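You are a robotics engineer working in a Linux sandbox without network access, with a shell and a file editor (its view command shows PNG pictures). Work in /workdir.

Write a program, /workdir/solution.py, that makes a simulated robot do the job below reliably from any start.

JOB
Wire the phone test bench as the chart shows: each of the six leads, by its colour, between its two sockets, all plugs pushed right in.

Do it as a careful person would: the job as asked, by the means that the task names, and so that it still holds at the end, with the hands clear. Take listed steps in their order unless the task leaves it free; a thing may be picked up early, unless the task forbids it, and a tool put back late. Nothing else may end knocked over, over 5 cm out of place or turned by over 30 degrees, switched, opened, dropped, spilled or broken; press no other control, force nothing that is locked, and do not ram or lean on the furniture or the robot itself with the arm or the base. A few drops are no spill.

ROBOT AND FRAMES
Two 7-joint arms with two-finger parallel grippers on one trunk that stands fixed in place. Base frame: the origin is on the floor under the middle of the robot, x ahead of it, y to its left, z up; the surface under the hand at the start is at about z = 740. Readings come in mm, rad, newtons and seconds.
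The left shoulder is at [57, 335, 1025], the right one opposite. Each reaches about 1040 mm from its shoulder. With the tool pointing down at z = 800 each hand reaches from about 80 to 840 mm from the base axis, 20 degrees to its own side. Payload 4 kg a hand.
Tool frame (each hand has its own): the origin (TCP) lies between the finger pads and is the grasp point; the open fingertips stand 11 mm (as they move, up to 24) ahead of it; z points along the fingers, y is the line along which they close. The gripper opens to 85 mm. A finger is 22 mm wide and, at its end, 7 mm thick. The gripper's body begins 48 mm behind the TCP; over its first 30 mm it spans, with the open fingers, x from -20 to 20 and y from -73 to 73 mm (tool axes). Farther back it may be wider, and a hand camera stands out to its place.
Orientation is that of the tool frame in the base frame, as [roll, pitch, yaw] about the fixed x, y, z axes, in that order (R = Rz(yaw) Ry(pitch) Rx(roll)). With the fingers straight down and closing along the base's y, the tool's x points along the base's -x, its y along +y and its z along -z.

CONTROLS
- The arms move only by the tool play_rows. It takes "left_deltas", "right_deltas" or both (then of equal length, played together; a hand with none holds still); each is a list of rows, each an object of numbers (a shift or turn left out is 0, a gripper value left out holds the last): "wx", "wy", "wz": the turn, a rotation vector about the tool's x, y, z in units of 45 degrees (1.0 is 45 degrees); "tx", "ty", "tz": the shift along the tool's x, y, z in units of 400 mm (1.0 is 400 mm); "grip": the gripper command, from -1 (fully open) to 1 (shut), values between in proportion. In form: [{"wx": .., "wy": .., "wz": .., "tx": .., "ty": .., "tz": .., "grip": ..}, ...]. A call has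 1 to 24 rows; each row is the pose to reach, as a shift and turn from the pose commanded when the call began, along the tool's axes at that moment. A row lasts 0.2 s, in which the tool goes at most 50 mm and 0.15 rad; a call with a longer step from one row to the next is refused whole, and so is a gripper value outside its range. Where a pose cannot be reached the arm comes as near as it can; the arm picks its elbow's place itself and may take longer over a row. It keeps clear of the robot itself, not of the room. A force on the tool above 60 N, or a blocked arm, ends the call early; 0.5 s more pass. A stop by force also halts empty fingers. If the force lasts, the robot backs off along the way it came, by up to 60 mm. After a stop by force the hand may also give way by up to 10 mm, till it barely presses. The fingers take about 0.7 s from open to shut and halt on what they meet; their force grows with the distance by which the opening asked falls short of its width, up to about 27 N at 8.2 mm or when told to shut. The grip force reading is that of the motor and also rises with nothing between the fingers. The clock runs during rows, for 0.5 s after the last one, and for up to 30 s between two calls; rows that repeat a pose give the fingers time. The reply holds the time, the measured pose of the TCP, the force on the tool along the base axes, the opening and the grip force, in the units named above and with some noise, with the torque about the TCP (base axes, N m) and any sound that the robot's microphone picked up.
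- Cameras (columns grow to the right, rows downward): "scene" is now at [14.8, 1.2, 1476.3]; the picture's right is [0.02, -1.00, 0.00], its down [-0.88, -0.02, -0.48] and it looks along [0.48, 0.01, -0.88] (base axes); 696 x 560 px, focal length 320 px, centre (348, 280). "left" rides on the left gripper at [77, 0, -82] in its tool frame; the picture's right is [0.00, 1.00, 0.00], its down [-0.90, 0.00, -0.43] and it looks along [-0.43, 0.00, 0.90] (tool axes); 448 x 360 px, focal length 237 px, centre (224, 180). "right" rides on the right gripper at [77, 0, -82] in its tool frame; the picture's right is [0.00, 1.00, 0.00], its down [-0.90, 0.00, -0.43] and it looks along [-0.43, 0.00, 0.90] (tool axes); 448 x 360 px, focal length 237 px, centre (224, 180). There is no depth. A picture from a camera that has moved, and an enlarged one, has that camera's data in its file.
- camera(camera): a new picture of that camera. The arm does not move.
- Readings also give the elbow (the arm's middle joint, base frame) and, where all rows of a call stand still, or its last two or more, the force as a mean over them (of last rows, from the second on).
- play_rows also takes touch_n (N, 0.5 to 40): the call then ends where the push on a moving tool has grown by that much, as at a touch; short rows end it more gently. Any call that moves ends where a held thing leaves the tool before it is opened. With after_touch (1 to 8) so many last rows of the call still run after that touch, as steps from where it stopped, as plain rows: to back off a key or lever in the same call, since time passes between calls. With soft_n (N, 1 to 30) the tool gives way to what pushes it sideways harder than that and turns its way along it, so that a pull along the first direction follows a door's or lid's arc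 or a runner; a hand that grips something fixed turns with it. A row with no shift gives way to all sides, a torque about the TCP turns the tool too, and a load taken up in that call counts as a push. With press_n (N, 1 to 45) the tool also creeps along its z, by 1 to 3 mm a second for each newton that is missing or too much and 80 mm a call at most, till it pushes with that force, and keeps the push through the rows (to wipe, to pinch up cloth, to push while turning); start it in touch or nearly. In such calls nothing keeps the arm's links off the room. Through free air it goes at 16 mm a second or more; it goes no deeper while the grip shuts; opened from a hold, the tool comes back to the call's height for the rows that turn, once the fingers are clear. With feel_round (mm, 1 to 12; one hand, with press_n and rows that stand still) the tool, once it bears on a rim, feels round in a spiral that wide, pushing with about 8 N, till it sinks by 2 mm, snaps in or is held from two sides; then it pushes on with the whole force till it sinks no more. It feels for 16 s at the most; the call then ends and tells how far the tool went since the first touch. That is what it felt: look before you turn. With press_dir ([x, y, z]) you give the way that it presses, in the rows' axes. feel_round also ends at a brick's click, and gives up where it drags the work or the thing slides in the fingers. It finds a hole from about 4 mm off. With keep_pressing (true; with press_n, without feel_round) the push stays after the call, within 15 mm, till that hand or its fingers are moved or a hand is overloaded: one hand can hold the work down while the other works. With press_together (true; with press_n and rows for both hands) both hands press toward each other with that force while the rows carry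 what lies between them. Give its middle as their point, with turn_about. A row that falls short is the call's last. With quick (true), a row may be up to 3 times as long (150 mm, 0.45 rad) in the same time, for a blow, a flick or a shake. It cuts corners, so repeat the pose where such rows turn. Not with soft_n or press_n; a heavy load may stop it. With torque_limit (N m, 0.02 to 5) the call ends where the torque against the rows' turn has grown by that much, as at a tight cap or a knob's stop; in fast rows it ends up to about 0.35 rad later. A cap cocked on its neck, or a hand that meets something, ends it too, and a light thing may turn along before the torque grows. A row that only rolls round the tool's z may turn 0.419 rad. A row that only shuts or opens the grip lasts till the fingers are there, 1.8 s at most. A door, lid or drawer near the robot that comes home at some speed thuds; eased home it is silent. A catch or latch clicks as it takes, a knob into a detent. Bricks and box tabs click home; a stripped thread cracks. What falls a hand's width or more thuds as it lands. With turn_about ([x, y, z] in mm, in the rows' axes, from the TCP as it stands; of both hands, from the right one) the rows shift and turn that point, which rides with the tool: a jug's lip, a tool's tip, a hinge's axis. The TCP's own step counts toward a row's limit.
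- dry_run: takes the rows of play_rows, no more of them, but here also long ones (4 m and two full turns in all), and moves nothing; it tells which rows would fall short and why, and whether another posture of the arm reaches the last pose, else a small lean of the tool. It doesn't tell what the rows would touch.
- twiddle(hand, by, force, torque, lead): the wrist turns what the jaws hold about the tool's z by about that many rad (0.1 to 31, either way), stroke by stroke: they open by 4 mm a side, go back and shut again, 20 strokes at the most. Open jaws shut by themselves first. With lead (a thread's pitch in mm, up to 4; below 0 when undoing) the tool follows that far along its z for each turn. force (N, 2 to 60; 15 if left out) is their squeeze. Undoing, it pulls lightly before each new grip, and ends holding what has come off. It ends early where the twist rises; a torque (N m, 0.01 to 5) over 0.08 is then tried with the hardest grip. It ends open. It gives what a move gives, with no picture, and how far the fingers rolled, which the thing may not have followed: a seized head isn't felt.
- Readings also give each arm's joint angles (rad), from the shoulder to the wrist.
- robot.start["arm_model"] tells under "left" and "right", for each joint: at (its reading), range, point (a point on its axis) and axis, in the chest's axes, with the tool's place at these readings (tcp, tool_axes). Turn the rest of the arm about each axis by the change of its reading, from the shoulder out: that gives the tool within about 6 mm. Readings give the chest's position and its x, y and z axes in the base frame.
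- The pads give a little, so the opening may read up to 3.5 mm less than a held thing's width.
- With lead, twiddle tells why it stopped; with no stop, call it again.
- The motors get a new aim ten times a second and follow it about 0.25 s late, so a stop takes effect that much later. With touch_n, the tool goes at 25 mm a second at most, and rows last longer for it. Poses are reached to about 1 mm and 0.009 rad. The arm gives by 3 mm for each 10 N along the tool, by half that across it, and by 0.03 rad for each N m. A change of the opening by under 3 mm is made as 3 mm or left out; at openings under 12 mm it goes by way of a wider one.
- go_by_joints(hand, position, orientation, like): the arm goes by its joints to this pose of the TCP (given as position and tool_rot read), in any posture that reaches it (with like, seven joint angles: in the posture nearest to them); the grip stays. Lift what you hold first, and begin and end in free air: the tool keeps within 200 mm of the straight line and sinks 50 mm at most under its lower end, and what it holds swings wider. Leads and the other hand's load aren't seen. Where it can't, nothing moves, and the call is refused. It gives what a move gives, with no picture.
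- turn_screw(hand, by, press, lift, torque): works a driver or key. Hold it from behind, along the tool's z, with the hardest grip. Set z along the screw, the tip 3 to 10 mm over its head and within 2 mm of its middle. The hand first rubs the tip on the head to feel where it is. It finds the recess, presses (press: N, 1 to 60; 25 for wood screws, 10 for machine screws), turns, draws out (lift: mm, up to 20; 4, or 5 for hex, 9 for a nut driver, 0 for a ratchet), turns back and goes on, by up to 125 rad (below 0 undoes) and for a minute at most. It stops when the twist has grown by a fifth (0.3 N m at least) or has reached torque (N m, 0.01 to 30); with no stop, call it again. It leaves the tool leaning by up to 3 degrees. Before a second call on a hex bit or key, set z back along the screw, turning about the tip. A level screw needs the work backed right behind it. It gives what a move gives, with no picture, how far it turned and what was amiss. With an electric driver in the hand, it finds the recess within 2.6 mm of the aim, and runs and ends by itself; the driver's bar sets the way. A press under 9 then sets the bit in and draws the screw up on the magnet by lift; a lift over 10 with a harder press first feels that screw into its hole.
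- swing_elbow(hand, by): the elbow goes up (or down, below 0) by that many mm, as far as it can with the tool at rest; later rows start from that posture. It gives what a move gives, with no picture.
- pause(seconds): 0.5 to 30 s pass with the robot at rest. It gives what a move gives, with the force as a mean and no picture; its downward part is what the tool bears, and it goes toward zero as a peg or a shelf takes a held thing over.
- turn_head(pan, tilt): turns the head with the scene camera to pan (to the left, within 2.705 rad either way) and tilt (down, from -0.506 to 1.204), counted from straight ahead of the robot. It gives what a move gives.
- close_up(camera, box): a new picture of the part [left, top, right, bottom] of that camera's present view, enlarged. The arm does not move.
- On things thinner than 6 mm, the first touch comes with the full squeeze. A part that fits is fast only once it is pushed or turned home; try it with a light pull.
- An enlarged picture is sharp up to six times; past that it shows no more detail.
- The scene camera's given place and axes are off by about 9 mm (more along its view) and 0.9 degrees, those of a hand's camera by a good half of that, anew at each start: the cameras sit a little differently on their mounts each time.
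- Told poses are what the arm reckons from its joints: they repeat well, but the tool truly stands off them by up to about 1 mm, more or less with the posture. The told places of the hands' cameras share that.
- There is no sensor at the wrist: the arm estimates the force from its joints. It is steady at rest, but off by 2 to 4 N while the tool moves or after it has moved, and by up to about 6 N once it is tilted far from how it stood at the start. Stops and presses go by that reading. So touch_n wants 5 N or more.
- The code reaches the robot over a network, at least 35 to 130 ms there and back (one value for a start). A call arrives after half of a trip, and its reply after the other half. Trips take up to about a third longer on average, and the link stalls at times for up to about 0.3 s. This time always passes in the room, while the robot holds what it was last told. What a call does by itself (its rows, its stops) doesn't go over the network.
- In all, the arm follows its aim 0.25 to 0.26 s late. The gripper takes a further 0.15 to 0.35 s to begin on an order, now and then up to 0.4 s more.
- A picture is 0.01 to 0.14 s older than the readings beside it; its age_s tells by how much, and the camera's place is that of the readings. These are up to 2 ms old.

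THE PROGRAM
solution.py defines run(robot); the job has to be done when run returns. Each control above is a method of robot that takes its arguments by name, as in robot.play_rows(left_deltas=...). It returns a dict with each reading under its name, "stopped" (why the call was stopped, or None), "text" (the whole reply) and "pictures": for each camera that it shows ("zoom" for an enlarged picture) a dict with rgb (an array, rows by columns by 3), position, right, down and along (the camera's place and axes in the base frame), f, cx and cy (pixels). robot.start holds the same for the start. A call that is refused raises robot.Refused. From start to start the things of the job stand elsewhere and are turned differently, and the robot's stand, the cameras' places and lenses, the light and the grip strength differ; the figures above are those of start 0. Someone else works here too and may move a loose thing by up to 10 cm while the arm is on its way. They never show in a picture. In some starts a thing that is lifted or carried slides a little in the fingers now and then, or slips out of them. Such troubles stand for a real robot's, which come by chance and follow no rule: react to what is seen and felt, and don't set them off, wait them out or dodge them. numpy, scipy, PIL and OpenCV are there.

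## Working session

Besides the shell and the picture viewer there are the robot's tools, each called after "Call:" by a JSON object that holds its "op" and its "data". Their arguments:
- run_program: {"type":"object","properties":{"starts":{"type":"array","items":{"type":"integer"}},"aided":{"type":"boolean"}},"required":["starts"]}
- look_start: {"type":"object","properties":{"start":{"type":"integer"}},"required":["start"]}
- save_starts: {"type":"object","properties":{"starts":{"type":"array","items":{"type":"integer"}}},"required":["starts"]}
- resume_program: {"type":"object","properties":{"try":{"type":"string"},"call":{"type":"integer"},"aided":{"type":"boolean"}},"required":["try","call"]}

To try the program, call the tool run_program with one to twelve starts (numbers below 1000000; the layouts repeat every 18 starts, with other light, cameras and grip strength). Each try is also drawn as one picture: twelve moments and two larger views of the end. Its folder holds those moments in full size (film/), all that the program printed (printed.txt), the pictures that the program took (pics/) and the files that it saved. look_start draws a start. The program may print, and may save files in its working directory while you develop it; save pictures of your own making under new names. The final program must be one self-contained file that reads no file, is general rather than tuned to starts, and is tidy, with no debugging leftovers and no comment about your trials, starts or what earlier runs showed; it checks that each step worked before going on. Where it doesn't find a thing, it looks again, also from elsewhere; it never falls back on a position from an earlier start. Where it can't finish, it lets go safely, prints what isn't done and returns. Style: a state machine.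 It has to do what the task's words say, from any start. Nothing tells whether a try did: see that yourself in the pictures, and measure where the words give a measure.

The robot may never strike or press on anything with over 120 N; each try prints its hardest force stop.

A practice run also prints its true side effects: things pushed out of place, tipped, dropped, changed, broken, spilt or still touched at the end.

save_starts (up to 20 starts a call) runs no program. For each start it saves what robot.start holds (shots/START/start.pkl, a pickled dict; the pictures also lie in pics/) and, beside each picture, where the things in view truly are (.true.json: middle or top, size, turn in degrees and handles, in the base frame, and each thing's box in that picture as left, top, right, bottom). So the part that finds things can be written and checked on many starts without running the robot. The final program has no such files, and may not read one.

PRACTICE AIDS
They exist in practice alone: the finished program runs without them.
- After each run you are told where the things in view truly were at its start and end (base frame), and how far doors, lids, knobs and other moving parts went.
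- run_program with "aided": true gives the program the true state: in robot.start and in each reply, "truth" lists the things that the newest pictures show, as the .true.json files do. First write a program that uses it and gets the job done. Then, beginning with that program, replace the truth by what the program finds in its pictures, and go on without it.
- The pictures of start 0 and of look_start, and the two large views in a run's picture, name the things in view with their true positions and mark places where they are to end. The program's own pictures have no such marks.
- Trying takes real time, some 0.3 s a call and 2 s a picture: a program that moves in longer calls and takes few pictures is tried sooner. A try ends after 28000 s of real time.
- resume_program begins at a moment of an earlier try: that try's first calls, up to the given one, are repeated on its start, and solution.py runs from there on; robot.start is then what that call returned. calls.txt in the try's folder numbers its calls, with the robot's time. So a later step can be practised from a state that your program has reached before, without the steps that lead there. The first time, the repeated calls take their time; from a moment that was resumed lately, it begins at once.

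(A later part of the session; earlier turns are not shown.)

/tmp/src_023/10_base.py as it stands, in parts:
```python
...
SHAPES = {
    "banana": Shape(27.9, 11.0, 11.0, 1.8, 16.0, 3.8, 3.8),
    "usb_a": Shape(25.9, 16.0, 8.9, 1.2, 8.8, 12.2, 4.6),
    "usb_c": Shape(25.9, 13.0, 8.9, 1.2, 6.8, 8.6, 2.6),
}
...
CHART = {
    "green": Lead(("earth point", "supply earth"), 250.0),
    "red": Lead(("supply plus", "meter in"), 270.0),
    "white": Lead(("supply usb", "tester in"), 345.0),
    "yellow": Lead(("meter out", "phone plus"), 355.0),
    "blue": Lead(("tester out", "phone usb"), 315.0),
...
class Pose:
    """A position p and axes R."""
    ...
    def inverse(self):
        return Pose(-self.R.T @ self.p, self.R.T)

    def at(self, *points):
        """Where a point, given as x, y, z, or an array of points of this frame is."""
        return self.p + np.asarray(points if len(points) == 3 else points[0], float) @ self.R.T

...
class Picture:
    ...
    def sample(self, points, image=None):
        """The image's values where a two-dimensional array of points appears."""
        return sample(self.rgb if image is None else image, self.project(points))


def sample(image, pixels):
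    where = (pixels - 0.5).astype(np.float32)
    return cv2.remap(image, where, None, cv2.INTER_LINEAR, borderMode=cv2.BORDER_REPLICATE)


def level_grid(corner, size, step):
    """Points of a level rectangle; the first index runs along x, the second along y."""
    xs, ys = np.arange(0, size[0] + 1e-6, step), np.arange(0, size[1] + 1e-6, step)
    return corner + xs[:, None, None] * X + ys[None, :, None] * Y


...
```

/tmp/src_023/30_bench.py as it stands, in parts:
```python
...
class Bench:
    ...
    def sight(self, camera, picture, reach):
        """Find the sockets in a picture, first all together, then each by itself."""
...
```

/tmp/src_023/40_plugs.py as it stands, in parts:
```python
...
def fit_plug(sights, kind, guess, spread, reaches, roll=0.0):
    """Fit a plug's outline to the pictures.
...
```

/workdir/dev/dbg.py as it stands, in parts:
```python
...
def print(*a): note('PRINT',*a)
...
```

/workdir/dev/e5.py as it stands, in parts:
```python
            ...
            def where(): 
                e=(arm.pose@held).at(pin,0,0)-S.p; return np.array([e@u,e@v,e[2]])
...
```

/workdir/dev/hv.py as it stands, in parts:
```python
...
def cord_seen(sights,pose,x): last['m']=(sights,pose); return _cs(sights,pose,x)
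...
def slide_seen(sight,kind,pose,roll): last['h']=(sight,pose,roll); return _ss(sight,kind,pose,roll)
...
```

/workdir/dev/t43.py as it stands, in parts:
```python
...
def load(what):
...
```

```bash
cd /workdir/dev; cat src/55_hand.py
```

```text
# -------------------------------------------------------------- handling one plug

SNAG = 14.0   # a carried lead that pulls this hard (N) has caught on something

# Where to feel for a hole: along the camera's view, which is less sure, and across it.
POKES = ([(along, 0.0) for along in (0, -1.5, 1.5, -3.0, 3.0)]
         + list(product((-0.8, 0.8, -2.3, 2.3), (0.9, -0.9))) + [(-4.5, 0.0), (4.5, 0.0)])
# How far past the rim the hand aims in a poke, and how deep the tip then sinks into a hole.
POKE_TESTS = {"banana": ((4.0, 0.35), (6.5, 2.5)),
              "usb_a": ((4.0, 0.35), (7.5, 1.9)),
              "usb_c": ((6.5, 0.7), (10.0, 2.0))}


class Handling:
    """One arm's work on one plug, from looking at it to letting go of it."""

    def __init__(self, transfer, planner):
        self.transfer, self.planner = transfer, planner
        self.table, self.bench = planner.table, planner.bench
        self.arm, self.plug, self.socket = transfer.arm, transfer.plug, transfer.socket
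        self.shape = SHAPES[self.plug.kind]
        self.width = upright_frame(self.plug)[1]
        self.held = None       # the plug's pose in the tool's frame
        self.roll = 0.0        # how far it is rolled within that pose (degrees)
        self.seat = None       # its pose once it is home
        self.unloaded = None   # the force reading just before it meets the socket
        self.way_back = []     # the stations by which it was brought from the table
        self.let_go_at = self.retreat = None

    # ---- looking

    def sight(self, points, margin):
        """A close-up of the points from the hand, ready for fitting, and the tool's pose in it."""
        picture, tool = self.arm.look(np.vstack([cube_round(point, margin) for point in points]))
        return Sight(picture, self.plug.colour, self.arm.cameras.gain[self.arm.name]), tool

    def viewpoints(self):
        """Two poses near the hand from which its camera sees the plug from either side."""
        arm, ahead = self.arm, unit(self.plug.pose.R[:, 0] * (1, 1, 0))
        left = np.cross(Z, ahead)
        past_fingers = np.tan(np.radians(self.transfer.lean - 32))
        share, rise, side = np.array(list(product((1, 0.5, 0), (0, 40), range(-100, 101, 20)))).T
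        back = share * (38 + (HOVER + rise) * past_fingers)
        p = arm.aim.p + np.column_stack([side, back, rise]) @ np.array([left, -ahead, Z])
        R = np.broadcast_to(arm.aim.R, (len(p), 3, 3))
        q, miss = arm.chain.solve(np.tile(arm.joints, (len(p), 1)), p, R, 6)
        free = (miss < 0.01) & (arm.chain.margin(q) > 0.03) & (arm.room.hand_clearance(p, R, 30.0) > 8)
        costs = np.where(free, 0, 1e3) + 100 * (1 - share) + rise / 2 + np.abs(side) / 4
        costs += np.maximum(p[:, 0] - self.bench.origin[0] + 60, 0) / 2
        pairs = costs[:, None] + costs + 2 * np.abs(np.abs(side[:, None] - side) - 120)
        if pairs.min() >= 1e3:
            raise Trouble("there is no room to look at the plug")
        return [Pose(p[i], R[i]) for i in np.unravel_index(pairs.argmin(), pairs.shape)]

    def measure(self):
        """From over the plug, find its exact pose from two sides."""
        arm, rough = self.arm, self.plug
        hover, middle, pictures = arm.aim, rough.pose.at(-12, 0, 0), []
        for view in self.viewpoints():
            arm.move(view, gap=self.width + OPENING, rest=2)
            pictures.append(arm.look(cube_round(middle + 5 * Z, (32, 32, 8)))[0])
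        arm.move(hover)
        self.balance(pictures)
        sights = [Sight(picture, rough.colour, arm.cameras.gain[arm.name]) for picture in pictures]
        rise = (self.table.eye - middle) / (self.table.eye - middle)[2]
        body, fits = plug_parts(rough.kind)[0], []
        for height, pitch in ((0, 0), (5, 15), (12, 5), (14, 35), (26, 20), (40, 45)):
            for roll in (0, 45) if rough.kind == "banana" else (0, 45, -45, 90):
                guess = Pose(middle + height * rise, rough.pose.R @ turn(Y, pitch) @ turn(X, roll))
                pose, score = fit_plug(sights, rough.kind, guess @ Pose((12, 0, 0), np.eye(3)),
                                       (8, 8, 8, 15, 15, 15), (7, 5, 3.5, 2.5, 1.5, 1))
                under_table = self.bench.origin[2] - pose.at(body)[:, 2].min()
                fits.append((score - 0.1 * max(under_table - 1, 0) - 0.04 * bool(roll), pose))
            if height and max(score for score, _ in fits) > 0.8:
                break
        pose, length = max(fits, key=lambda fit: fit[0])[1], self.shape.length
        if cord_seen(sights, pose, 12.5) > cord_seen(sights, pose, -length - 12.5) + 0.4:
            pose = pose @ Pose(-length * X, turn(Z, 180))
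            note('  flipped')  #DBG
        pose, score = fit_plug(sights, rough.kind, pose, (3, 3, 3, 8, 8, 8), (1.2, 0.8, 0.6, 0.6))
        level = Pose(np.r_[pose.p[:2], rough.pose.p[2]], axes_from(pose.R[:, 0] * (1, 1, 0), pose.R[:, 2]))
        flat, flat_score = fit_plug(sights, rough.kind, level, (3, 3, 1, 8, 0.2, 8), (2, 1.2, 0.8, 0.6, 0.6))
        note('  fine', pose.p - self.bench.origin, pose.R[2], round(score, 2), 'moved', pose.p - rough.pose.p, 'flat', flat.p[2] - self.bench.origin[2], round(flat_score, 2))  #DBG
        if flat_score > score - 0.04:
            pose, score = flat, flat_score
        if score < 0.42:
            raise Trouble(f"the {rough.colour} plug is not where it was seen")
        self.plug = rough._replace(pose=pose, score=score)
        self.width = upright_frame(self.plug)[1]

    def balance(self, pictures):
        """Take the hand camera's colour balance from the table top in its pictures."""
        grid = level_grid(self.bench.origin + (TABLE_EDGE + 10, -450, 0), (220, 900), 5.0)
        colours = np.concatenate([picture.sample(grid)[picture.shows(grid)] for picture in pictures])
        colours = colours[colours[:, 0] > 1.2 * colours[:, 2] + 10]
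        if len(colours) > 30:
            self.arm.cameras.gain[self.arm.name] = TABLE_PAINT / np.median(colours, axis=0)

    # ---- taking and carrying

    def grip(self, transfer):
        """Come down on the plug and shut the fingers on it."""
        arm, grasp = self.arm, transfer.grasp
        self.transfer, self.seat = transfer, transfer.seat
        arm.move(grasp + Z * HOVER, grasp + Z * 16, stride=20, gap=self.width + OPENING, rest=2)
        sight = self.sight([self.plug.pose.at(-12, 0, 0)], 24)[0]
        level = upright_frame(self.plug)[0]
        roll = heading_of((level.R.T @ self.plug.pose.R)[1:, 1])
        pose, score = fit_plug([sight], self.plug.kind, level, (3, 3, 0.5, 3, 1, 4), (3, 2, 1, 0.6), roll)
        shift = (pose.at(-12, 0, 0) - level.at(-12, 0, 0)) * (1, 1, 0)
        if score < 0.35:
            raise Trouble("the plug has moved")
        grasp = grasp + shift
        stop = arm.play(arm.rows_through([grasp + Z * 8, grasp], 3, 0.05) + [grasp], touch_n=7)
        if stop and arm.pose.p[2] > grasp.p[2] + 4.5:
            raise Trouble("something is in the fingers' way")
        self.shut()
        pose = arm.pose.inverse() @ pose
        self.held = Pose(pose.p * (1, 0, 1), axes_from(pose.R[:, 0] * (1, 0, 1), X))
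        self.roll = 90 * (self.width != self.shape.width) + 45 * (self.plug.kind == "banana" and arm.gap > 12)
        self.way_back = [grasp + 2 * Z]
        note('  grip', transfer.lean, round(transfer.cost, 1), arm.gap, shift, round(score, 2), stop, self.held.p)  #DBG

    def shut(self):
        self.arm.set_gap(0)
        if not -2.0 < self.arm.gap - self.width < (2.8 if self.plug.kind == "banana" else 1.4):
            raise Trouble(f"the fingers stand {self.arm.gap} mm apart on a plug of {self.width} mm")

    @property
    def holding(self):
        return bool(self.way_back) and self.let_go_at is None and self.arm.gap > self.width - 3

    def check_hold(self):
        """See where the plug sits in the fingers now."""
        arm, pin = self.arm, self.shape.pin
        if not self.holding:
            raise Trouble(f"the {self.plug.colour} plug slipped out of the fingers")
        sight, tool = self.sight((arm.pose @ self.held).at([(pin + 4, 0, 0), (-self.shape.length, 0, 0)]), 9)
        slide = slide_seen(sight, self.plug.kind, tool @ self.held, self.roll)
        pose = fit_plug([sight], self.plug.kind, tool @ self.held @ Pose(slide * X, np.eye(3)),
                        (0.2, 1, 0.3, 1, 0.5, 0.5), (2, 1, 0.6, 0.6), self.roll)[0]
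        note('  hold', rel(self.held, tool.inverse() @ pose), 0, arm.gap, arm.force)  #DBG
        tip = (tool.inverse() @ pose).at(pin, 0, 0)
        self.held = Pose(tip - pin * self.held.R[:, 0], self.held.R)

    def carry(self):
        """Lift the plug and bring it upright in front of its socket."""
        lifted, middle, front = self.transfer.carry
        self.arm.move(lifted, stride=12, rest=2, touch_n=SNAG)
        self.way_back.append(lifted)
        self.check_hold()
        for station in (middle, front):
            self.arm.move(station, stride=12, swing=0.08, rest=0, touch_n=SNAG)
            self.way_back.append(station)

    def cord_starts(self):
        """The way that the held end of the cord takes from the table to the socket."""
        path = [self.transfer.grasp]
        for station in self.transfer.carry + [self.tool_for(self.shape.pin + 14)]:
            path += path[-1].steps_to(station, 6, None)
        return [(pose @ self.held).at(CORD_START) for pose in path]

    def lay_out(self, spots):
        """Let the lead hang over one of the spots, lower its free plug onto the table, and draw the cord straight."""
        arm, front = self.arm, self.transfer.carry[-1]
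        for spot in spots:
            for lean, yaw in product((0, 20, 40, 60), (0, 35, -35, 70, -70)):
                axes = turn(Z, yaw) @ front.R @ turn(Y, -lean)
                top = Pose(spot + (CHART[self.plug.colour].length + 45) * Z - axes @ self.held.at(CORD_START), axes)
                landing = top.steps_to(front, 4, None)[0]
                landing.p[2] = min(landing.p[2], top.p[2] - 110)
                if arm.can_follow(arm.rows_through([top, landing, front], 40, 0.2), self.width):
                    note('  lay', spot - self.bench.origin, lean, yaw, len(arm.robot.log))  #DBG
                    arm.move(top, stride=12, rest=10, touch_n=SNAG)
                    arm.move(landing, front, stride=10, rest=0)
                    return
        raise Trouble(f"there is no room to lay out the {self.plug.colour} lead")

    def put_back(self):
        """Return the plug to the table by the way it came, and set it down by touch."""
        while len(self.way_back) > 1 and self.holding:
            self.arm.move(self.way_back.pop(), stride=8, swing=0.08, rest=0)
        if self.holding:
            self.arm.play(self.arm.rows_through([self.way_back.pop()], 5, 0.08), touch_n=7)

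    # ---- plugging in

    def tool_for(self, height):
        """The tool's pose that holds the plug this high over its seat."""
        return (self.seat + height * Z) @ self.held.inverse()

    @property
    def height(self):
        return (self.arm.pose @ self.held).p[2] - self.seat.p[2]

    def line_up(self):
        """Hold the plug over its socket, high enough to see into it, and find both in the camera."""
        arm, pin = self.arm, self.shape.pin
        camera_height = (self.tool_for(0) @ arm.mount).p[2] - self.seat.p[2]
        arm.move(self.tool_for(max(pin + 14, 48 - camera_height)), stride=8, rest=2, touch_n=SNAG)
        self.way_back[4:] = [arm.aim]
        self.unloaded, arm.snapped = arm.force, False
        self.check_hold()
        picture = arm.look(cube_round(self.seat.p, 20))[0]
        reach, step = 7, 0.2
        response = socket_response(picture, self.seat.p, self.plug.kind, reach, step)
        seen = self.seat.p + np.r_[np.array(np.unravel_index(response.argmax(), response.shape)) * step - reach, 0]
        ray, towards = seen - picture.pose.p, self.seat.R[:, 2]
        seen = seen + ray * ((self.seat.p - seen) @ towards) / (ray @ towards)
        note('  socket', (seen - self.seat.p) @ self.seat.R, round(response.max(), 2))  #DBG
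        if response.max() > 0.45:
            self.seat = Pose(seen, self.seat.R)

    def feel_rim(self):
        """Touch the socket beside its hole, to learn at which height the tip meets it."""
        arm, pin, aside = self.arm, self.shape.pin, 4 * self.seat.R[:, 1]
        arm.move(self.tool_for(pin + 8) + aside, stride=6, rest=0)
        for depth in (-1, 1.5, 3.5, 5.5, 7.5, 9.5):
            arm.press(self.tool_for(pin - depth) + aside)
            if self.height > pin - depth + 2.4:
                note('  rim', round(self.height - pin, 2), arm.force)  #DBG
                self.held = self.held @ Pose((self.height - pin) * X, np.eye(3))
                arm.move(self.tool_for(pin + 2.5) + aside, stride=3, rest=0)
                return
        raise Trouble(f"the {self.plug.colour} plug does not meet its socket")

    def find_hole(self):
        """Poke lightly about the socket's middle till the tip sinks in.

        A tip that is found well off its expected place belongs to a plug that
        sits askew in the fingers; the hand then turns to set it upright.
        """
        arm, pin = self.arm, self.shape.pin
        middle = self.seat
        for along, across in POKES:
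            self.seat = Pose(middle.at(0, across, along - 0.04 * pin), middle.R)
            arm.move(self.tool_for(pin + 2.5), stride=4)
            light, firm = POKE_TESTS[self.plug.kind]
            if self.poke(*light):
                self.seat = Pose(np.r_[(arm.pose @ self.held).p[:2], middle.p[2]], middle.R)
                if self.poke(*firm) or self.plug.kind != "banana" and self.twist(*firm):
                    self.seat = Pose(np.r_[(arm.pose @ self.held).p[:2], middle.p[2]], middle.R)
                    off = (self.seat.p - middle.p) @ middle.R[:, 2]
                    note('  found', along, across, round(off, 1))  #DBG
                    self.tilt(np.degrees((off - np.clip(off, -1.3, 1.3)) / (pin + 18)))
                    return
            arm.move(self.tool_for(pin + 2.5), stride=3, rest=0)
        raise Trouble(f"the {self.plug.colour} plug does not enter {self.socket}")

    def poke(self, depth, sunk):
        """Aim the tip this far past the rim; whether it then sinks by enough."""
        self.arm.press(self.tool_for(self.shape.pin - depth))
        note('  poke', depth, round(self.shape.pin - self.height, 2), self.arm.force)  #DBG
        return self.shape.pin - self.height >= sunk

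    def twist(self, depth, sunk):
        """Poke with the plug turned to either side, in case it sits rolled in the fingers."""
        straight = self.held
        for degrees in (9, -9):
            self.held = straight @ Pose(np.zeros(3), turn(X, degrees))
            note('  twist', degrees)  #DBG
            if self.poke(depth, sunk):
                self.held = straight @ Pose(np.zeros(3), turn(X, degrees / 2))
                return True
        self.held = straight
        return False

    def tilt(self, degrees):
        """Turn the hand about the plug's tip, under a light push."""
        if abs(degrees) > 1 and not self.arm.snapped:
            height, tip = self.height, Pose(self.shape.pin * X, np.eye(3))
            self.held = self.held @ tip @ Pose(np.zeros(3), turn(Y, degrees)) @ tip.inverse()
            self.arm.press(self.tool_for(height - 3))
            note('  tilt', round(degrees, 1), round(height, 1), round(self.height, 1), self.arm.force - self.unloaded)  #DBG

    def push(self, limit):
        """Push straight down, giving way sideways, till the plug snaps home or the force reaches the limit."""
        arm, give = self.arm, np.zeros(3)
        for height in np.arange(min(self.height - 4, 1), -26, -1.5):
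            pose = self.tool_for(height) + give
            arm.play(arm.rows_through([pose], 2, 0.1) + [pose])
            force = arm.force - self.unloaded
            note('  push', round(height, 1), (self.seat.inverse() @ arm.pose @ self.held).p, force, arm.snapped)  #DBG
            astray = np.linalg.norm((arm.pose @ self.held).p[:2] - self.seat.p[:2]) > 3.5
            if force[2] > (14 if arm.snapped else limit - 3 * (self.height > 6.2)) or self.height < -2 or astray:
                break
            give += 0.2 * (force - np.clip(force, -2.5, 2.5)) * (1, 1, 0)
        arm.move(self.tool_for(self.height), stride=3)

    def wiggle(self, degrees, depth):
        """Rock and twist a jammed plug about the socket's mouth, aiming this far past where it sticks."""
        arm, straight = self.arm, self.held
        twist = 18 if self.plug.kind == "banana" else 4
        for axis, angle in ((Y, -degrees), (X, twist), (Y, degrees), (X, -twist)):
            for share in (1, 0):
                height, mouth = self.height, Pose(self.height * X, np.eye(3))
                self.held = straight @ mouth @ Pose(np.zeros(3), turn(axis, share * angle)) @ mouth.inverse()
                if not arm.snapped and height > -2 and arm.can_follow([self.tool_for(height + 3)], self.width):
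                    arm.press(self.tool_for(height - depth))
                    note('  wiggle', 'XYZ'[int(axis[1])], share * angle, round(self.height, 1), arm.force - self.unloaded, arm.snapped)  #DBG

    def push_home(self):
        """Push till the snap is heard; a plug that jams is wiggled, and pushed a little harder."""
        self.push(19)
        for degrees, depth, limit in ((4, 9.5, 21), (7, 10.5, 24), (4, 13, 30)):
            if self.arm.snapped:
                return
            self.check_hold()
            fingertips = self.tool_for(0).at([(x, 0, FINGER_END) for x in (-FINGER_HALF, FINGER_HALF)])
            if fingertips[:, 2].min() < self.seat.p[2] - 0.5:
                raise Trouble(f"the {self.plug.colour} plug has slid back between the fingers")
            self.wiggle(degrees, depth)
            self.push(limit)
        if not self.arm.snapped:
            raise Trouble(f"the {self.plug.colour} plug does not snap into {self.socket}")

    def looks_home(self, sight):
        """Whether the plug is seen in its socket, with no gap under it."""
        home, kind = Pose(self.bench.place(self.socket), self.seat.R), self.plug.kind
        fits = [fit_plug([sight], kind, home + gap * Z, (2, 0.3, 0.3, 5, 0.5, 0.5), (2, 1.2, 0.8, 0.8), self.roll)
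                for gap in (0, 3, 6)]
        pose, score = fits[np.argmax([score + 0.05 * (i == 0) for i, (_, score) in enumerate(fits)])]
        bare_socket = socket_response(sight.picture, home.p, kind, 1.2, 0.2).max()
        note('  seated', self.socket, round(pose.p[2] - home.p[2], 1), round(score, 2), round(bare_socket, 2), [(round(float(p.p[2] - home.p[2]), 1), round(s, 2)) for p, s in fits])  #DBG
        return pose.p[2] - home.p[2] < 2.5 and score > 0.35 * bare_socket

    def way_out(self):
        """The stations by which the open fingers leave the standing plug."""
        return [self.let_go_at - 25 * unit(self.let_go_at.R[:, 2] * (1, 1, 0)) + 5 * Z, self.transfer.carry[-1]]

    def let_go(self):
        """Open the fingers and draw the hand back from the socket, out from among the cords."""
        arm = self.arm
        self.seat = Pose(np.r_[(arm.pose @ self.held).p[:2], self.seat.p[2]], self.seat.R)
        self.held = self.transfer.grasp.inverse() @ upright_frame(self.plug)[0]
        self.let_go_at = self.tool_for(0)
        arm.set_gap(self.width + 12)
        arm.play(arm.rows_through(self.way_out(), 8, 0.1), touch_n=9)
        arm.withdraw()
        self.retreat = arm.joints

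    # ---- taking a standing plug again

    def regrip(self):
        """Go back to the plug by the way the hand left it, and shut the fingers on it."""
        arm = self.arm
        arm.travel(self.retreat)
        arm.set_gap(self.width + 12)
        arm.move(*self.way_out()[::-1], self.let_go_at, stride=8, rest=2, touch_n=9)
        self.unloaded, arm.snapped = arm.force, False
        arm.set_gap(0)
        self.let_go_at = None
        note('  regrip', arm.gap)  #DBG

    def pull_out(self):
        self.arm.move(self.way_back[-1], stride=2.5, rest=2)
        self.check_hold()
        self.arm.move(self.transfer.carry[-1], stride=8, rest=0, touch_n=SNAG)
```

```bash
cd /workdir/dev; cat src/60_job.py; cat dbg.py
```

```text
# ---------------------------------------------------------------------- the job

# Leads that lie close to the instruments come first, while no plugs stand in the hand's way.
RANKS = {"red": 0.0, "yellow": 0.2, "white": 0.4, "blue": 0.6, "green": 0.8, "black": 3.0}
LAST = "earth point"   # begun here, the short earth lead leaves its other plug close to the supply
PATIENCE = 20   # how many setbacks and false starts a lead is given
HEAD_POSES = ((0.0, 0.95), (0.15, 0.8), (-0.15, 1.1))


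class Job:
    """The state machine: each state does its step and returns the next state."""

    def __init__(self, robot):
        self.robot, self.room, self.cameras = robot, Room(), Cameras(robot)
        self.arms = [Arm(robot, name, self.room, self.cameras) for name in ("left", "right")]
        self.arms[0].other, self.arms[1].other = self.arms[1], self.arms[0]
        self.bench = self.table = self.planner = None
        self.plugged = {}            # socket: the Handling that put its plug in
        self.felt_home = set()       # sockets whose plugs were doubted, and pushed again
        self.plugs = {}              # colour: the lead's loose plugs, as last seen
        self.colour = self.handling = None
        self.setbacks = Counter()
        self.false_starts = Counter()   # how often a first plug had to come out of a socket again
        self.awkward = []            # where plugs lay that gave trouble

    def run(self, state):
        while state:
            try:
                state = state()
            except Exception as trouble:   # a failed step, a refused call or a picture that makes no sense
                print(trouble)
                if not isinstance(trouble, Trouble): note(_tb.format_exc())  #DBG
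                note('TROUBLE', trouble, len(self.robot.log))  #DBG
                self.setbacks[self.colour] += 1
                state = self.recover if self.setbacks[self.colour] < PATIENCE + 3 else None
        self.finish()

    def sockets_of(self, colour, plugged):
        return [name for name in CHART[colour].sockets if (name in self.plugged) == plugged]

    def park(self):
        for arm in self.arms:
            arm.park()

    # ---- finding things and deciding

    def survey(self):
        """Find the bench, and calibrate the three cameras on its sockets."""
        self.park()
        pan, tilt = HEAD_POSES[self.setbacks[None] % len(HEAD_POSES)]
        self.robot.turn_head(pan=pan, tilt=tilt)
        self.bench = Bench(self.cameras)
        self.bench.survey_from_head()
        self.room.furnish(self.bench.origin, self.plugged)
        for arm in self.arms:
            self.bench.survey_from_hand(arm)
            arm.park()
        note('bench', self.bench.origin, self.bench.misfit)  #DBG
        self.table = Table(self.cameras, self.bench)
        self.planner = Planner(self.arms, self.room, self.bench, self.table)
        return self.inspect

    def inspect(self):
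        """See how the leads lie now, and choose the next one: a begun one, or else one that lies on top."""
        self.park()
        self.handling = None
        self.room.furnish(self.bench.origin, self.plugged)
        waiting = [colour for colour, lead in CHART.items() if self.sockets_of(colour, False)
                   and self.setbacks[colour] + sum(self.false_starts[name] for name in lead.sockets) < PATIENCE]
        if not waiting:
            return self.verify
        self.table.look()
        self.plugs = {colour: self.table.loose_plugs(colour, self.plugged) for colour in waiting}
        note('plugs', {c: [(p.pose.p - self.bench.origin).round().tolist() + [round(heading_of(p.pose.R[:, 0])), round(p.score, 2)] for p in P] for c, P in self.plugs.items() if self.sockets_of(c, True)})  #DBG
        cords = {colour: self.table.trace(colour, [plug.pose.at(-2, 0, 0) for plug in plugs])
                 for colour, plugs in self.plugs.items() if len(plugs) == 2}

        def rank(colour):
            covered = sum(self.table.lies_on(other, colour, cords) for other in cords if colour in set(cords) - {other})
            return RANKS[colour] + 4 * covered + 1.5 * self.setbacks[colour] - 14 * len(self.sockets_of(colour, True))

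        self.colour = min(waiting, key=rank)
        return self.choose if self.plugs[self.colour] else self.search

    def search(self):
        """Look for the lead's plugs with the hands' cameras, one half of the table each."""
        for arm in self.arms:
            eye, axes = self.bench.origin + (-150, 220 * arm.side, 420), turn(Y, 5) @ DOWN @ arm.mount.R
            views = [Pose(eye, turn(Z, yaw) @ axes) @ arm.mount.inverse() for yaw in (0, 30, -30)]
            if not self.plugs[self.colour] and any(arm.reach(view) for view in views):
                self.table.look(arm.name)
                self.plugs[self.colour] = self.table.loose_plugs(self.colour, self.plugged)
                note('  search', arm.name, [(p.pose.p - self.bench.origin).round().tolist() + [round(heading_of(p.pose.R[:, 0])), round(p.score, 2)] for p in self.plugs[self.colour]], len(self.robot.log))  #DBG
                arm.park()
        self.table.look()
        return self.choose

    def choose(self):
        """Choose a plug and its socket.  Where no plug can be taken, the lead has to be moved."""
        plugs, sockets = self.plugs[self.colour], self.sockets_of(self.colour, False)
        best, least = None, np.inf
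        for plug, socket in product(plugs, sockets):
            troubles = sum(np.linalg.norm(plug.pose.p - place) < 25 for place in self.awkward)
            transfer = self.planner.best(plug, socket) if troubles < 2 and plug.kind == SOCKETS[socket].kind else None
            if transfer:
                crossed = any((other.pose.p[1] - plug.pose.p[1]) * (SOCKETS[name].y - SOCKETS[socket].y) < 0
                              for other in plugs for name in sockets)
                cost = transfer.cost + 3 * crossed + 2 * (troubles + self.false_starts[socket] + (socket == LAST))
                if cost < least:
                    best, least = transfer, cost
        if best is None:
            self.awkward.clear()
            return self.tug if len(sockets) == 2 else self.unplug
        note('==', best.plug.colour, best.socket, best.arm.name, best.lean, round(best.cost, 1), best.plug.pose.p - self.bench.origin, round(heading_of(best.plug.pose.R[:, 0])), 'floor', round(self.table.floor_beside(best.plug) - self.bench.origin[2], 1), 'call', len(self.robot.log), self.robot.clock)  #DBG
        self.handling = Handling(best, self.planner)
        self.plugs[self.colour] = [plug for plug in plugs if plug is not best.plug]
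        return self.pick

    # ---- one plug

    def pick(self):
        """Measure the plug from close by and grip it, from another posture if that is needed."""
        handling = self.handling
        handling.arm.travel(handling.transfer.posture)
        handling.measure()
        transfer = self.planner.best(handling.plug, handling.socket, handling.arm)
        if transfer is None:
            handling.arm.park()
            transfer = self.planner.best(handling.plug, handling.socket)
            note('  replanned', transfer and (transfer.arm.name, transfer.lean, transfer.cost))  #DBG
            if transfer is None:
                self.awkward.append(handling.plug.pose.p)
                raise Trouble(f"the {self.colour} plug lies awkwardly")
            handling = self.handling = Handling(transfer, self.planner)
            handling.arm.travel(transfer.posture)
        handling.grip(transfer)
        return self.carry

    def carry(self):
        """Bring the plug to its socket.  A first plug must leave the other one where it can be taken."""
        handling = self.handling
        other = OTHER_END[handling.socket]
        handy = other in self.plugged or any(self.planner.stays_handy(free, other, handling.cord_starts())
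                                             for free in self.plugs[self.colour])
        handling.carry()
        return self.insert if handy else self.lay_out

    def lay_out(self):
        socket = self.handling.socket
        side = sum(plug.pose.p[1] - self.bench.place(socket)[1] for plug in self.plugs[self.colour])
        self.handling.lay_out(self.planner.laying_spots(socket, side))
        return self.insert

    def insert(self):
        self.handling.line_up()
        self.handling.feel_rim()
        self.handling.find_hole()
        self.handling.push_home()
        self.felt_home.clear()
        self.awkward.clear()
        return self.release

    def release(self):
        self.plugged[self.handling.socket] = self.handling
        self.handling.let_go()
        return self.inspect

    # ---- putting things right

    def tug(self):
        """Pinch the cord of a lead whose plugs cannot be taken, and draw it to the open table."""
        self.setbacks[self.colour] += 1
        for pose in self.planner.pinches(self.colour, self.plugs[self.colour])[:16]:
            arm = self.arms[int(pose.p[1] < 0)]
            arm.other.park()
            behind = pose.p[0] - self.bench.origin[0]
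            goal = pose + X * (-170 - behind if behind > -120 else 60)
            stations = [pose, pose + 30 * Z, goal + 30 * Z, goal + 3 * Z]
            if arm.reach(pose + 150 * Z) and arm.can_follow([pose + 80 * Z] + stations, 4 + OPENING):
                note('== tug', self.colour, arm.name, pose.p - self.bench.origin, round(heading_of(pose.R[:, 0])), 'call', len(self.robot.log), self.robot.clock)  #DBG
                arm.move(pose + 15 * Z, stride=15, gap=4 + OPENING, rest=2)
                arm.play(arm.rows_through([pose], 3, 0.1) + [pose], touch_n=7)
                arm.set_gap(0)
                note('  pinched', arm.gap)  #DBG
                if arm.gap < 0.8:
                    raise Trouble(f"the fingers missed the {self.colour} cord")
                arm.move(*stations[1:], stride=8, touch_n=SNAG)
                arm.set_gap(4 + OPENING)
                arm.withdraw()
                return self.inspect
        raise Trouble(f"the {self.colour} lead cannot be taken anywhere")

    def take_again(self, socket):
        self.colour, self.handling = COLOUR_OF[socket], self.plugged[socket]
        self.handling.regrip()
        del self.plugged[socket]
        self.room.furnish(self.bench.origin, self.plugged)
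        self.handling.check_hold()

    def unplug(self):
        """Take a lead's first plug out again to lay out the other one; every third time, begin the lead anew."""
        note('== unplug', self.colour, 'call', len(self.robot.log), self.robot.clock)  #DBG
        socket = self.sockets_of(self.colour, True)[0]
        self.take_again(socket)
        self.handling.pull_out()
        self.false_starts[socket] += 1
        return self.lay_out if self.false_starts[socket] % 3 else self.recover

    def verify(self):
        """Look at every plug once more.  One that does not look home is gripped and pushed again."""
        whole = self.cameras.whole("scene")
        for socket, handling in list(self.plugged.items()):
            if socket not in self.felt_home:
                picture = self.cameras.enlarge("scene", whole, cube_round(self.bench.place(socket) + 15 * Z, 30))
                if not handling.looks_home(Sight(picture, COLOUR_OF[socket], self.cameras.gain["scene"])):
                    note('== doubt', socket, 'call', len(self.robot.log), self.robot.clock)  #DBG
                    self.felt_home.add(socket)
                    self.take_again(socket)
                    handling.push(19)
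                    if handling.height > 2:
                        handling.push_home()
                    return self.release
        return None

    def recover(self):
        """Put down what is held, open the fingers and get the hands out from among the cords."""
        handling = self.handling
        if handling and handling.let_go_at is None:
            self.awkward.append(handling.plug.pose.p)
            handling.put_back()
        self.handling = None
        for arm in self.arms:
            if not arm.parked:
                arm.set_gap(max(arm.gap, 26))
                arm.withdraw()
        return self.inspect if self.planner else self.survey

    def finish(self):
        """Leave the hands open and clear, and say what is not done."""
        for arm in self.arms:
            try:
                if not arm.parked:
                    arm.set_gap(30)
                    arm.withdraw()
                    arm.park()
            except (Trouble, self.robot.Refused) as trouble:
                print(trouble)
        undone = [f"{COLOUR_OF[name]} lead in {name}" for name in SOCKETS if name not in self.plugged]
        print("Not done: " + "; ".join(undone) if undone else "All twelve plugs are in.")


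def run(robot):
    job = Job(robot)
    job.run(job.survey)


# ---- development only
import pickle as _pickle, time as _time, traceback as _tb
np.set_printoptions(precision=2, suppress=True, linewidth=200)
class Logged:
    def __init__(s, robot):
        s._r = robot; s.start = robot.start; s.Refused = robot.Refused; s.log = []; s.clock = 0; s.t0=_time.time()
    def __getattr__(s, name):
        f = getattr(s._r, name)
        def call(**k):
            try: r = f(**k)
            except s.Refused as e:
                s.log.append((name, k, 'REFUSED ' + str(e))); print('   refused', name, e); raise
            s.clock = r.get('clock', s.clock)
            rr = dict(r)
            if 'pictures' in rr:
                rr['pictures'] = {c: dict(p, rgb=cv2.imencode('.png', np.asarray(p['rgb']))[1]) for c, p in rr['pictures'].items()}
            s.log.append((name, k, rr))
            if r.get('stopped'): print('   stopped', len(s.log), name, r['stopped'])
            return r
        return call
    def save(s, **extra):
        _pickle.dump(dict(start=s.start, log=s.log, **extra), open('log.pkl', 'wb'))
import builtins as _b
_logf = open('notes.txt', 'w')
def note(*a): _b.print(*a, file=_logf); _logf.flush()
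def rel(a,b):
    d=a.inverse()@b; return np.r_[d.p,np.degrees(rotation_vector(d.R))]
def print(*a): note('PRINT',*a)
def run(robot):
    robot=Logged(robot); job=None
    try:
        job=Job(robot); job.run(job.survey); note('END',len(job.plugged),robot.clock,round(_time.time()-robot.t0),'cpu',round(_time.process_time()))
    except Exception: note(_tb.format_exc())
    finally:
        robot.save(origin=job.bench.origin,error=job.cameras.error,yaw=job.bench.yaw,offsets=job.bench.offsets,gain=job.cameras.gain)
```

```bash
cd /workdir/dev; cat t43.py; echo ------; cat t44.py; echo -----; cat hv.py; echo ----; cat rp.py; ls /tmp/hv_* /tmp/src_023 2>&1 | head -30
```

```text
exec(open('rp.py').read())
def load(what):
    for f in sorted(glob.glob('/tmp/hv_*.pkl')):
        for d in pickle.load(open(f,'rb')):
            if d['what']==what:
                d['sights']=[Sight(Picture(dict(p,rgb=cv2.imdecode(p['rgb'],cv2.IMREAD_UNCHANGED)),d['err']),d['colour'],d['gain']) for p in d['pics']]
                for k in('pose','final','rough','tool'):
                    if k in d: d[k]=Pose(*d[k])
                yield d
------
exec(open('t43.py').read())
from collections import defaultdict
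def side_seen(sight,kind,pose):
    shape=SHAPES[kind]; ys=np.arange(-16,16.01,0.125)
    strip=pose.at(level_grid(np.array([-shape.length+4,ys[0],0]),(shape.length+shape.pin-8,np.ptp(ys)),0.125))[::8]
    e=np.minimum(np.linalg.norm(ndimage.gaussian_filter1d(sight.picture.sample(strip,sight.tones),2.0,axis=1,order=1),axis=-1),0.12)
    e=e-e.mean(1,keepdims=True)
    c=sum(np.convolve(r,r) for r in e); mids=np.arange(len(c))*0.0625-16
    c[np.abs(mids)>4]=-1e9
    return mids[c.argmax()]
T=defaultdict(list)
for d in load('hold'):
    y0=(d['tool'].inverse()@d['pose']).p[1]; y1=(d['tool'].inverse()@d['final']).p[1]
    s=side_seen(d['sights'][0],d['kind'],d['pose']); sg=np.sign(d['pose'].R[:,1]@d['tool'].R[:,1])
    T[d['run'],d['arm']].append(f"{d['colour'][:3]}{y1:.1f}/{y0+sg*s:.1f}"+('!' if abs(y1-y0-sg*s)>0.7 else ''))
for k,v in T.items(): print(k[0][-2:],k[1][0],' '.join(x for x in v if 'bla' in x or '!' in x or x is v[0]))
-----
# harvest measure / check_hold sights from runs
import os,sys
exec(open('rp.py').read())
OUT=[]
_fit=fit_plug
def pack(s): return dict(s.picture.data,rgb=cv2.imencode('.png',s.picture.rgb)[1])
_init=Sight.__init__
def init(s,picture,colour,gain): _init(s,picture,colour,gain); s.colour=colour; s.gain=np.array(gain)
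Sight.__init__=init
_cs=cord_seen; last={}
def cord_seen(sights,pose,x): last['m']=(sights,pose); return _cs(sights,pose,x)
_m=Handling.measure
def measure(self):
    rough=self.plug.pose
    try: _m(self)
    finally:
        if 'm' in last:
            sights,pose=last.pop('m')
            OUT.append(dict(what='measure',run=RUN,call=len(self.arm.robot.log),colour=self.plug.colour,kind=self.plug.kind,pics=[pack(s) for s in sights],err=self.arm.cameras.error[self.arm.name],gain=sights[0].gain,pose=(pose.p,pose.R),final=(self.plug.pose.p,self.plug.pose.R),rough=(rough.p,rough.R),origin=self.bench.origin))
Handling.measure=measure
_ss=slide_seen
def slide_seen(sight,kind,pose,roll): last['h']=(sight,pose,roll); return _ss(sight,kind,pose,roll)
_ch=Handling.check_hold
def check_hold(self):
    _ch(self); sight,pose,roll=last.pop('h'); tool=sight.picture.told@self.arm.mount.inverse(); new=tool@self.held
    OUT.append(dict(what='hold',run=RUN,call=len(self.arm.robot.log),arm=self.arm.name,colour=self.plug.colour,kind=self.plug.kind,pics=[pack(sight)],err=self.arm.cameras.error[self.arm.name],gain=sight.gain,pose=(pose.p,pose.R),final=(new.p,new.R),roll=roll,tool=(tool.p,tool.R),gap=self.arm.gap,width=self.width))
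Handling.check_hold=check_hold
for RUN in sys.argv[1:]:
    OUT.clear(); job=upto(RUN,10**9 if 0 else len(pickle.load(open('/workdir/runs/'+RUN+'/log.pkl','rb'))['log']))
    pickle.dump(OUT,open(f'/tmp/hv_{RUN}.pkl','wb')); print(RUN,len(OUT),len(job.robot.log),flush=True)
----
# replay a run through the Job up to a call; usage: exec(open('rp.py').read()); job=upto('023_start68',677)
import pickle,sys,glob,json,time,os
import traceback as _tb
NOTES=[]
def note(*a): NOTES.append(' '.join(map(str,a)))
SRC=os.environ.get('SRC','/workdir/dev/src')
for f in sorted(glob.glob(SRC+'/*.py')): exec(compile(open(f).read(),f,'exec'))
def rel(a,b):
    d=a.inverse()@b; return np.r_[d.p,np.degrees(rotation_vector(d.R))]
np.set_printoptions(precision=2,suppress=True,linewidth=200)
class Refused(Exception): pass
class Halt(BaseException): pass
class Replay:
    Refused=Refused
    def __init__(s,L,n): s.start=L['start']; s.all=L['log']; s.log=[]; s.n=n; s.clock=0
    def __getattr__(s,name):
        def call(**k):
            if len(s.log)>=s.n: raise Halt
            n,kk,r=s.all[len(s.log)]; s.log.append(0)
            if n!=name: print('diverged',len(s.log),n,name); raise Halt
            if isinstance(r,str): raise Refused(r)
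            if 'pictures' in r:
                for c,p in r['pictures'].items():
                    if p['rgb'].ndim<3: p['rgb']=cv2.imdecode(p['rgb'],cv2.IMREAD_UNCHANGED)
            s.clock=r.get('clock',s.clock)
            return r
        return call
def upto(run,n):
    L=pickle.load(open('/workdir/runs/'+run+'/log.pkl','rb')); job=Job(Replay(L,n))
    try: job.run(job.survey)
    except Halt: pass
    return job
def pic(job,i):
    c,p=list(job.robot.all[i][2]['pictures'].items())[0]
    if p['rgb'].ndim<3: p['rgb']=cv2.imdecode(p['rgb'],cv2.IMREAD_UNCHANGED)
    n,k,_=job.robot.all[i]
    return Picture(p,job.cameras.error[k['camera']])
def save(f,im): cv2.imwrite(f,np.ascontiguousarray(np.asarray(im).clip(0,255).astype(np.uint8)[...,::-1] if im.ndim==3 else np.asarray(im).clip(0,255).astype(np.uint8)))
def overlay(P,kind,pose,roll=0,pts=(),s=2):
    im=cv2.resize(P.rgb,None,fx=s,fy=s,interpolation=cv2.INTER_CUBIC).copy()
    for part in plug_parts(kind):
        h=cv2.convexHull(np.float32(P.project(pose.at(part@turn(X,roll).T))*s))
        cv2.polylines(im,[np.int32(h*16)],True,(0,255,0),1,cv2.LINE_AA,4)
    for p in pts: cv2.circle(im,tuple(np.int32(P.project(p)*s)),3,(255,0,255),-1)
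    return im
def cached(run,n):
    f=f'/tmp/job_{run}_{n}.pkl'
    if not os.path.exists(f):
        job=upto(run,n); r=job.robot; r.all=[]; r.__class__=Dead
        pickle.dump(job,open(f,'wb'))
    return pickle.load(open(f,'rb'))
class Dead: pass
/tmp/hv_023_start43.pkl
/tmp/hv_023_start46.pkl
/tmp/hv_023_start47.pkl
/tmp/hv_023_start48.pkl
/tmp/hv_023_start49.pkl
/tmp/hv_023_start51.pkl
/tmp/hv_023_start52.pkl
/tmp/hv_023_start54.pkl
/tmp/hv_023_start55.pkl
/tmp/hv_023_start62.pkl
/tmp/hv_023_start68.pkl

/tmp/src_023:
10_base.py
20_arm.py
30_bench.py
40_plugs.py
45_table.py
50_plan.py
55_hand.py
60_job.py
```

```bash
cd /workdir/dev; cat > t45.py <<'E'
exec(open('t43.py').read())
from collections import defaultdict
def side_seen(sight, kind, pose):
    shape, step = SHAPES[kind], 0.125
    strip = level_grid(np.array([4 - shape.length, -16, 0]), (shape.length + shape.pin - 8, 32), step)[::8]
    slopes = ndimage.gaussian_filter1d(sight.picture.sample(pose.at(strip), sight.tones), 2.0, axis=1, order=1)
    edges = np.minimum(np.linalg.norm(slopes, axis=-1), 0.12)
    mirrored = sum(np.convolve(row, row) for row in edges - edges.mean(1, keepdims=True))
    sides = np.arange(len(mirrored)) * step / 2 - 16
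    return sides[np.argmax(np.where(np.abs(sides) < 5, mirrored, -np.inf))]
T=defaultdict(list); D=[]
for d in load('hold'):
    tool=d['tool']; held=tool.inverse()@d['pose']; s=d['sights'][0]
    centred=Pose(held.p*(1,0,1),held.R)
    m=side_seen(s,d['kind'],tool@centred); L=T[d['run'],d['arm']]; L.append(m)
    pose=tool@centred@Pose(np.median(L)*Y,np.eye(3))
    slide=slide_seen(s,d['kind'],pose,d['roll']); p0=pose@Pose(slide*X,np.eye(3))
    p1=fit_plug([s],d['kind'],p0,(0.2,0.2,0.3,1,0.5,0.5),(2,1,0.6,0.6),d['roll'])[0]
    pin=SHAPES[d['kind']].pin
    D.append(np.r_[p0.inverse().at(p1.at(pin,0,0)[None])[0]-pin*X, p0.inverse().at(d['final'].at(pin,0,0)[None])[0]-pin*X,slide])
for k,v in T.items(): print(k[0][-2:],k[1][0],np.round(v,1))
D=np.array(D); print(np.percentile(D,[1,5,25,50,75,95,99],axis=0))
E
python3 t45.py
```

```text
43 l [0.4 0.4 0.4 0.5 0.4 0.5 0.3 0.4 0.4 0.5 0.4 0.4]
43 r [-1.6 -1.7 -2.  -2.  -1.6 -2.1 -1.5 -1.8 -1.7 -1.8 -1.8 -1.9 -2.1 -1.8 -1.8 -2.1 -1.9 -1.7 -1.5 -1.8 -1.9 -1.8 -1.9 -1.8 -1.8 -2.1 -1.7  0.4 -2.4]
46 l [-0.5 -0.2 -0.2 -0.2 -0.6 -0.2 -0.4 -0.4 -0.3 -0.2]
46 r [-0.7 -1.  -0.7 -0.9 -0.4 -0.6 -0.8 -0.8 -1.2 -0.8 -0.7 -1.4 -1.2 -1.6]
47 l [ 0.8  0.7  0.5  0.4 -0.2 -0.2 -0.1  0.6 -0.1  0.   0.   0.4 -0.2  0.2  0.   0.2]
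47 r [-0.8 -0.9 -0.8 -0.8 -0.8 -0.9 -0.8 -0.9]
48 l [0.8 0.8 0.7 0.6 0.8 0.7 0.7 0.5 0.6 0.7 0.8 0.7]
48 r [0.2 0.2 0.2 0.2 0.2 0.2 0.2 0.2 0.2 0.2 0.2 0.2 0.2 0.2 0.2 0.2 0.2]
49 r [-0.1 -0.1 -0.1  0.  -0.1 -0.1 -0.1 -0.1 -0.1 -0.1 -0.1  0.  -0.1 -0.1 -0.1 -0.1]
49 l [-0.9 -0.9 -0.9 -0.9 -0.8 -0.9 -0.9 -1.  -0.9 -0.9 -0.9]
51 l [0.1 0.3 0.4 0.4 0.2 0.2 0.  0.2 0.1 0.2 0.2 0.2 0.2 0.1 0.2 0.2 0.2]
51 r [0.2 0.2 0.2 0.2 0.2 0.2 0.2 0.2]
52 l [-0.8 -0.8 -0.8 -0.8 -0.9 -0.9 -0.9 -0.8 -0.8 -0.8]
52 r [0.7 0.7 0.7 0.8 0.7 0.8 0.7 0.7 0.7 0.7 0.7 0.6 0.7 0.7 0.8 0.8]
54 l [ 0.   0.  -0.7 -0.6 -0.6 -0.6 -0.2 -0.6 -0.9  0.2  0.  -0.4 -0.4 -0.6 -0.4]
54 r [0.4 0.4 0.5 0.5 1.3 0.4 0.2 0.2 0.6 0.6 0.6]
55 r [-1.4 -1.4 -1.4 -1.5 -1.4 -1.5 -1.2 -1.4 -0.7 -0.7 -1.6 -1.8 -1.8 -1.4 -1.4 -1.4 -1.4 -1.4 -1.4 -1.4 -1.5]
55 l [1.4 1.5 1.2 1.1 0.9 0.8 0.8 1.  1.2 0.9 0.9 1.5 1.5]
62 l [-0.8 -0.6 -0.6 -0.5 -0.6 -0.5 -0.7 -0.6 -0.5 -0.4 -0.5 -0.4]
62 r [-0.6 -0.6 -0.6 -0.6 -0.6 -0.6 -0.6 -0.6 -0.6 -0.6 -0.6 -0.6]
68 l [-0.4 -0.4 -0.4 -0.4 -0.4 -0.5 -0.4 -0.4 -0.5 -0.4 -0.4 -0.4 -0.4 -0.4 -0.4 -0.4 -0.4 -0.4 -0.4 -0.4 -0.4 -0.4]
68 r [-1.8 -1.8 -1.8 -1.9 -1.8 -1.9 -1.9 -1.9 -1.8 -1.8 -1.8 -1.8 -1.8 -1.8]
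77 l [1.6 1.7 1.6 1.6 0.9 0.9 0.8 1.6 1.5 1.2 1.6 1.7 1.5 1.5 1.6 1.5 1.5 1.4 1.5 1.4]
77 r [-0.2 -0.3 -0.2  0.4 -0.5 -0.6 -0.6 -0.6 -0.6 -0.6 -0.6 -0.6 -0.6 -0.6 -0.5 -0.6 -0.6 -0.6 -0.6 -0.6 -0.5 -0.6 -0.6 -0.5 -0.6 -0.4 -0.4]
[[-0.13 -0.26 -0.12 -0.74 -0.86 -0.13 -2.09]
 [-0.09 -0.15 -0.06 -0.29 -0.7  -0.08 -1.  ]
 [-0.04 -0.04 -0.03 -0.06 -0.12 -0.02  0.  ]
 [-0.01  0.01 -0.01 -0.02  0.18 -0.01  0.25]
 [ 0.01  0.08  0.    0.01  0.49  0.    0.75]
 [ 0.06  0.2   0.03  0.23  1.55  0.03  1.5 ]
 [ 0.15  0.28  0.07  0.61  2.32  0.1   2.84]]
```

```bash
cd /workdir/dev; cat > t46.py <<'E'
exec(open('t43.py').read())
from collections import defaultdict
def tone(s,pose,x0,x1,hw,z=0): return s.picture.sample(pose.at(level_grid(np.array([x0,-hw,z]),(x1-x0,2*hw),0.5)),s.tones)
def feats(sights,kind,pose):
    L=SHAPES[kind].length; out=[]
    for s in sights:
        body=np.median(tone(s,pose,-L+4,-4,2.5).reshape(-1,3),0)
        d=lambda x0,x1,hw:np.linalg.norm(tone(s,pose,x0,x1,hw)-body,axis=-1)
        out.append([d(2.5,7,2).mean(),d(-L-7,-L-2.5,2).mean(), cv2.blur(d(9,20,4),(4,1)).min(1).mean(), cv2.blur(d(-L-20,-L-9,4),(4,1)).min(1).mean()])
    return np.mean(out,0)
R=[]
for d in load('measure'):
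    L=SHAPES[d['kind']].length; p=d['final']
    f=feats(d['sights'],d['kind'],p)
    old=cord_seen(d['sights'],p,-L-12.5)-cord_seen(d['sights'],p,12.5)
    R.append((d['run'][-2:],d['call'],d['colour'],d['kind'],round(old,2),f))
for c in CHART:
    r=[x for x in R if x[2]==c]; F=np.array([x[5] for x in r])
    a=(F[:,0]-F[:,1])/(F[:,0]+F[:,1]); b=(F[:,2]-F[:,3])/(F[:,2]+F[:,3])
    print(c,len(r),'old',np.sort([x[4] for x in r])[:4],'near',np.sort(a)[:4],'far',np.sort(b)[:4])
    for x,aa,bb in zip(r,a,b):
        if min(aa,bb)<0.15 or x[4]<0.2: print('   ',x)
E
python3 t46.py
```

```text
green 24 old [0.58 0.97 0.97 0.99] near [0.24 0.31 0.32 0.32] far [0.14 0.2  0.21 0.22]
    ('49', 502, 'green', 'banana', np.float32(1.0), array([4.22, 2.59, 3.82, 2.86], dtype=float32))
red 25 old [0.37 0.5  0.5  0.81] near [-0.03  0.01  0.17  0.23] far [-0.13  0.01  0.02  0.1 ]
    ('46', 58, 'red', 'banana', np.float32(1.0), array([4.54, 2.09, 3.22, 2.44], dtype=float32))
    ('46', 106, 'red', 'banana', np.float32(1.0), array([3.99, 2.47, 2.85, 2.77], dtype=float32))
    ('47', 59, 'red', 'banana', np.float32(0.5), array([4.15, 1.93, 3.13, 2.53], dtype=float32))
    ('48', 107, 'red', 'banana', np.float32(1.0), array([4.17, 2.03, 3.18, 2.62], dtype=float32))
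    ('49', 159, 'red', 'banana', np.float32(1.0), array([4.64, 2.79, 3.28, 2.57], dtype=float32))
    ('49', 207, 'red', 'banana', np.float32(0.5), array([4.33, 4.55, 2.98, 3.87], dtype=float32))
    ('54', 103, 'red', 'banana', np.float32(1.0), array([4.2 , 2.51, 3.14, 2.48], dtype=float32))
    ('77', 601, 'red', 'banana', np.float32(0.37), array([5.59, 3.93, 4.11, 4.05], dtype=float32))
    ('77', 700, 'red', 'banana', np.float32(1.0), array([1.2 , 1.18, 4.59, 0.67], dtype=float32))
white 25 old [0.84 0.89 0.92 0.95] near [-0.41  0.32  0.35  0.5 ] far [0.48 0.5  0.59 0.64]
    ('49', 313, 'white', 'usb_a', np.float32(0.84), array([1.59, 3.77, 6.11, 2.15], dtype=float32))
yellow 26 old [0.97 0.97 0.98 0.98] near [0.17 0.37 0.43 0.45] far [-0.02  0.09  0.18  0.2 ]
    ('49', 58, 'yellow', 'banana', np.float32(0.97), array([4.18, 2.94, 3.03, 3.16], dtype=float32))
    ('77', 58, 'yellow', 'banana', np.float32(0.97), array([4.31, 1.63, 3.32, 2.79], dtype=float32))
blue 31 old [0.62 0.7  1.   1.  ] near [0.07 0.35 0.4  0.41] far [0.28 0.34 0.35 0.37]
    ('62', 377, 'blue', 'usb_c', np.float32(0.7), array([3.68, 3.17, 6.01, 3.36], dtype=float32))
black 28 old [-0.12 -0.01  0.81  0.82] near [-0.53 -0.34  0.12  0.31] far [-0.3   0.31  0.41  0.46]
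    ('77', 826, 'black', 'banana', np.float32(0.93), array([4.51, 3.55, 4.87, 1.55], dtype=float32))
    ('77', 990, 'black', 'banana', np.float32(-0.01), array([0.32, 0.65, 0.38, 0.2 ], dtype=float32))
    ('77', 1005, 'black', 'banana', np.float32(-0.12), array([2.02, 6.57, 1.97, 3.7 ], dtype=float32))
```

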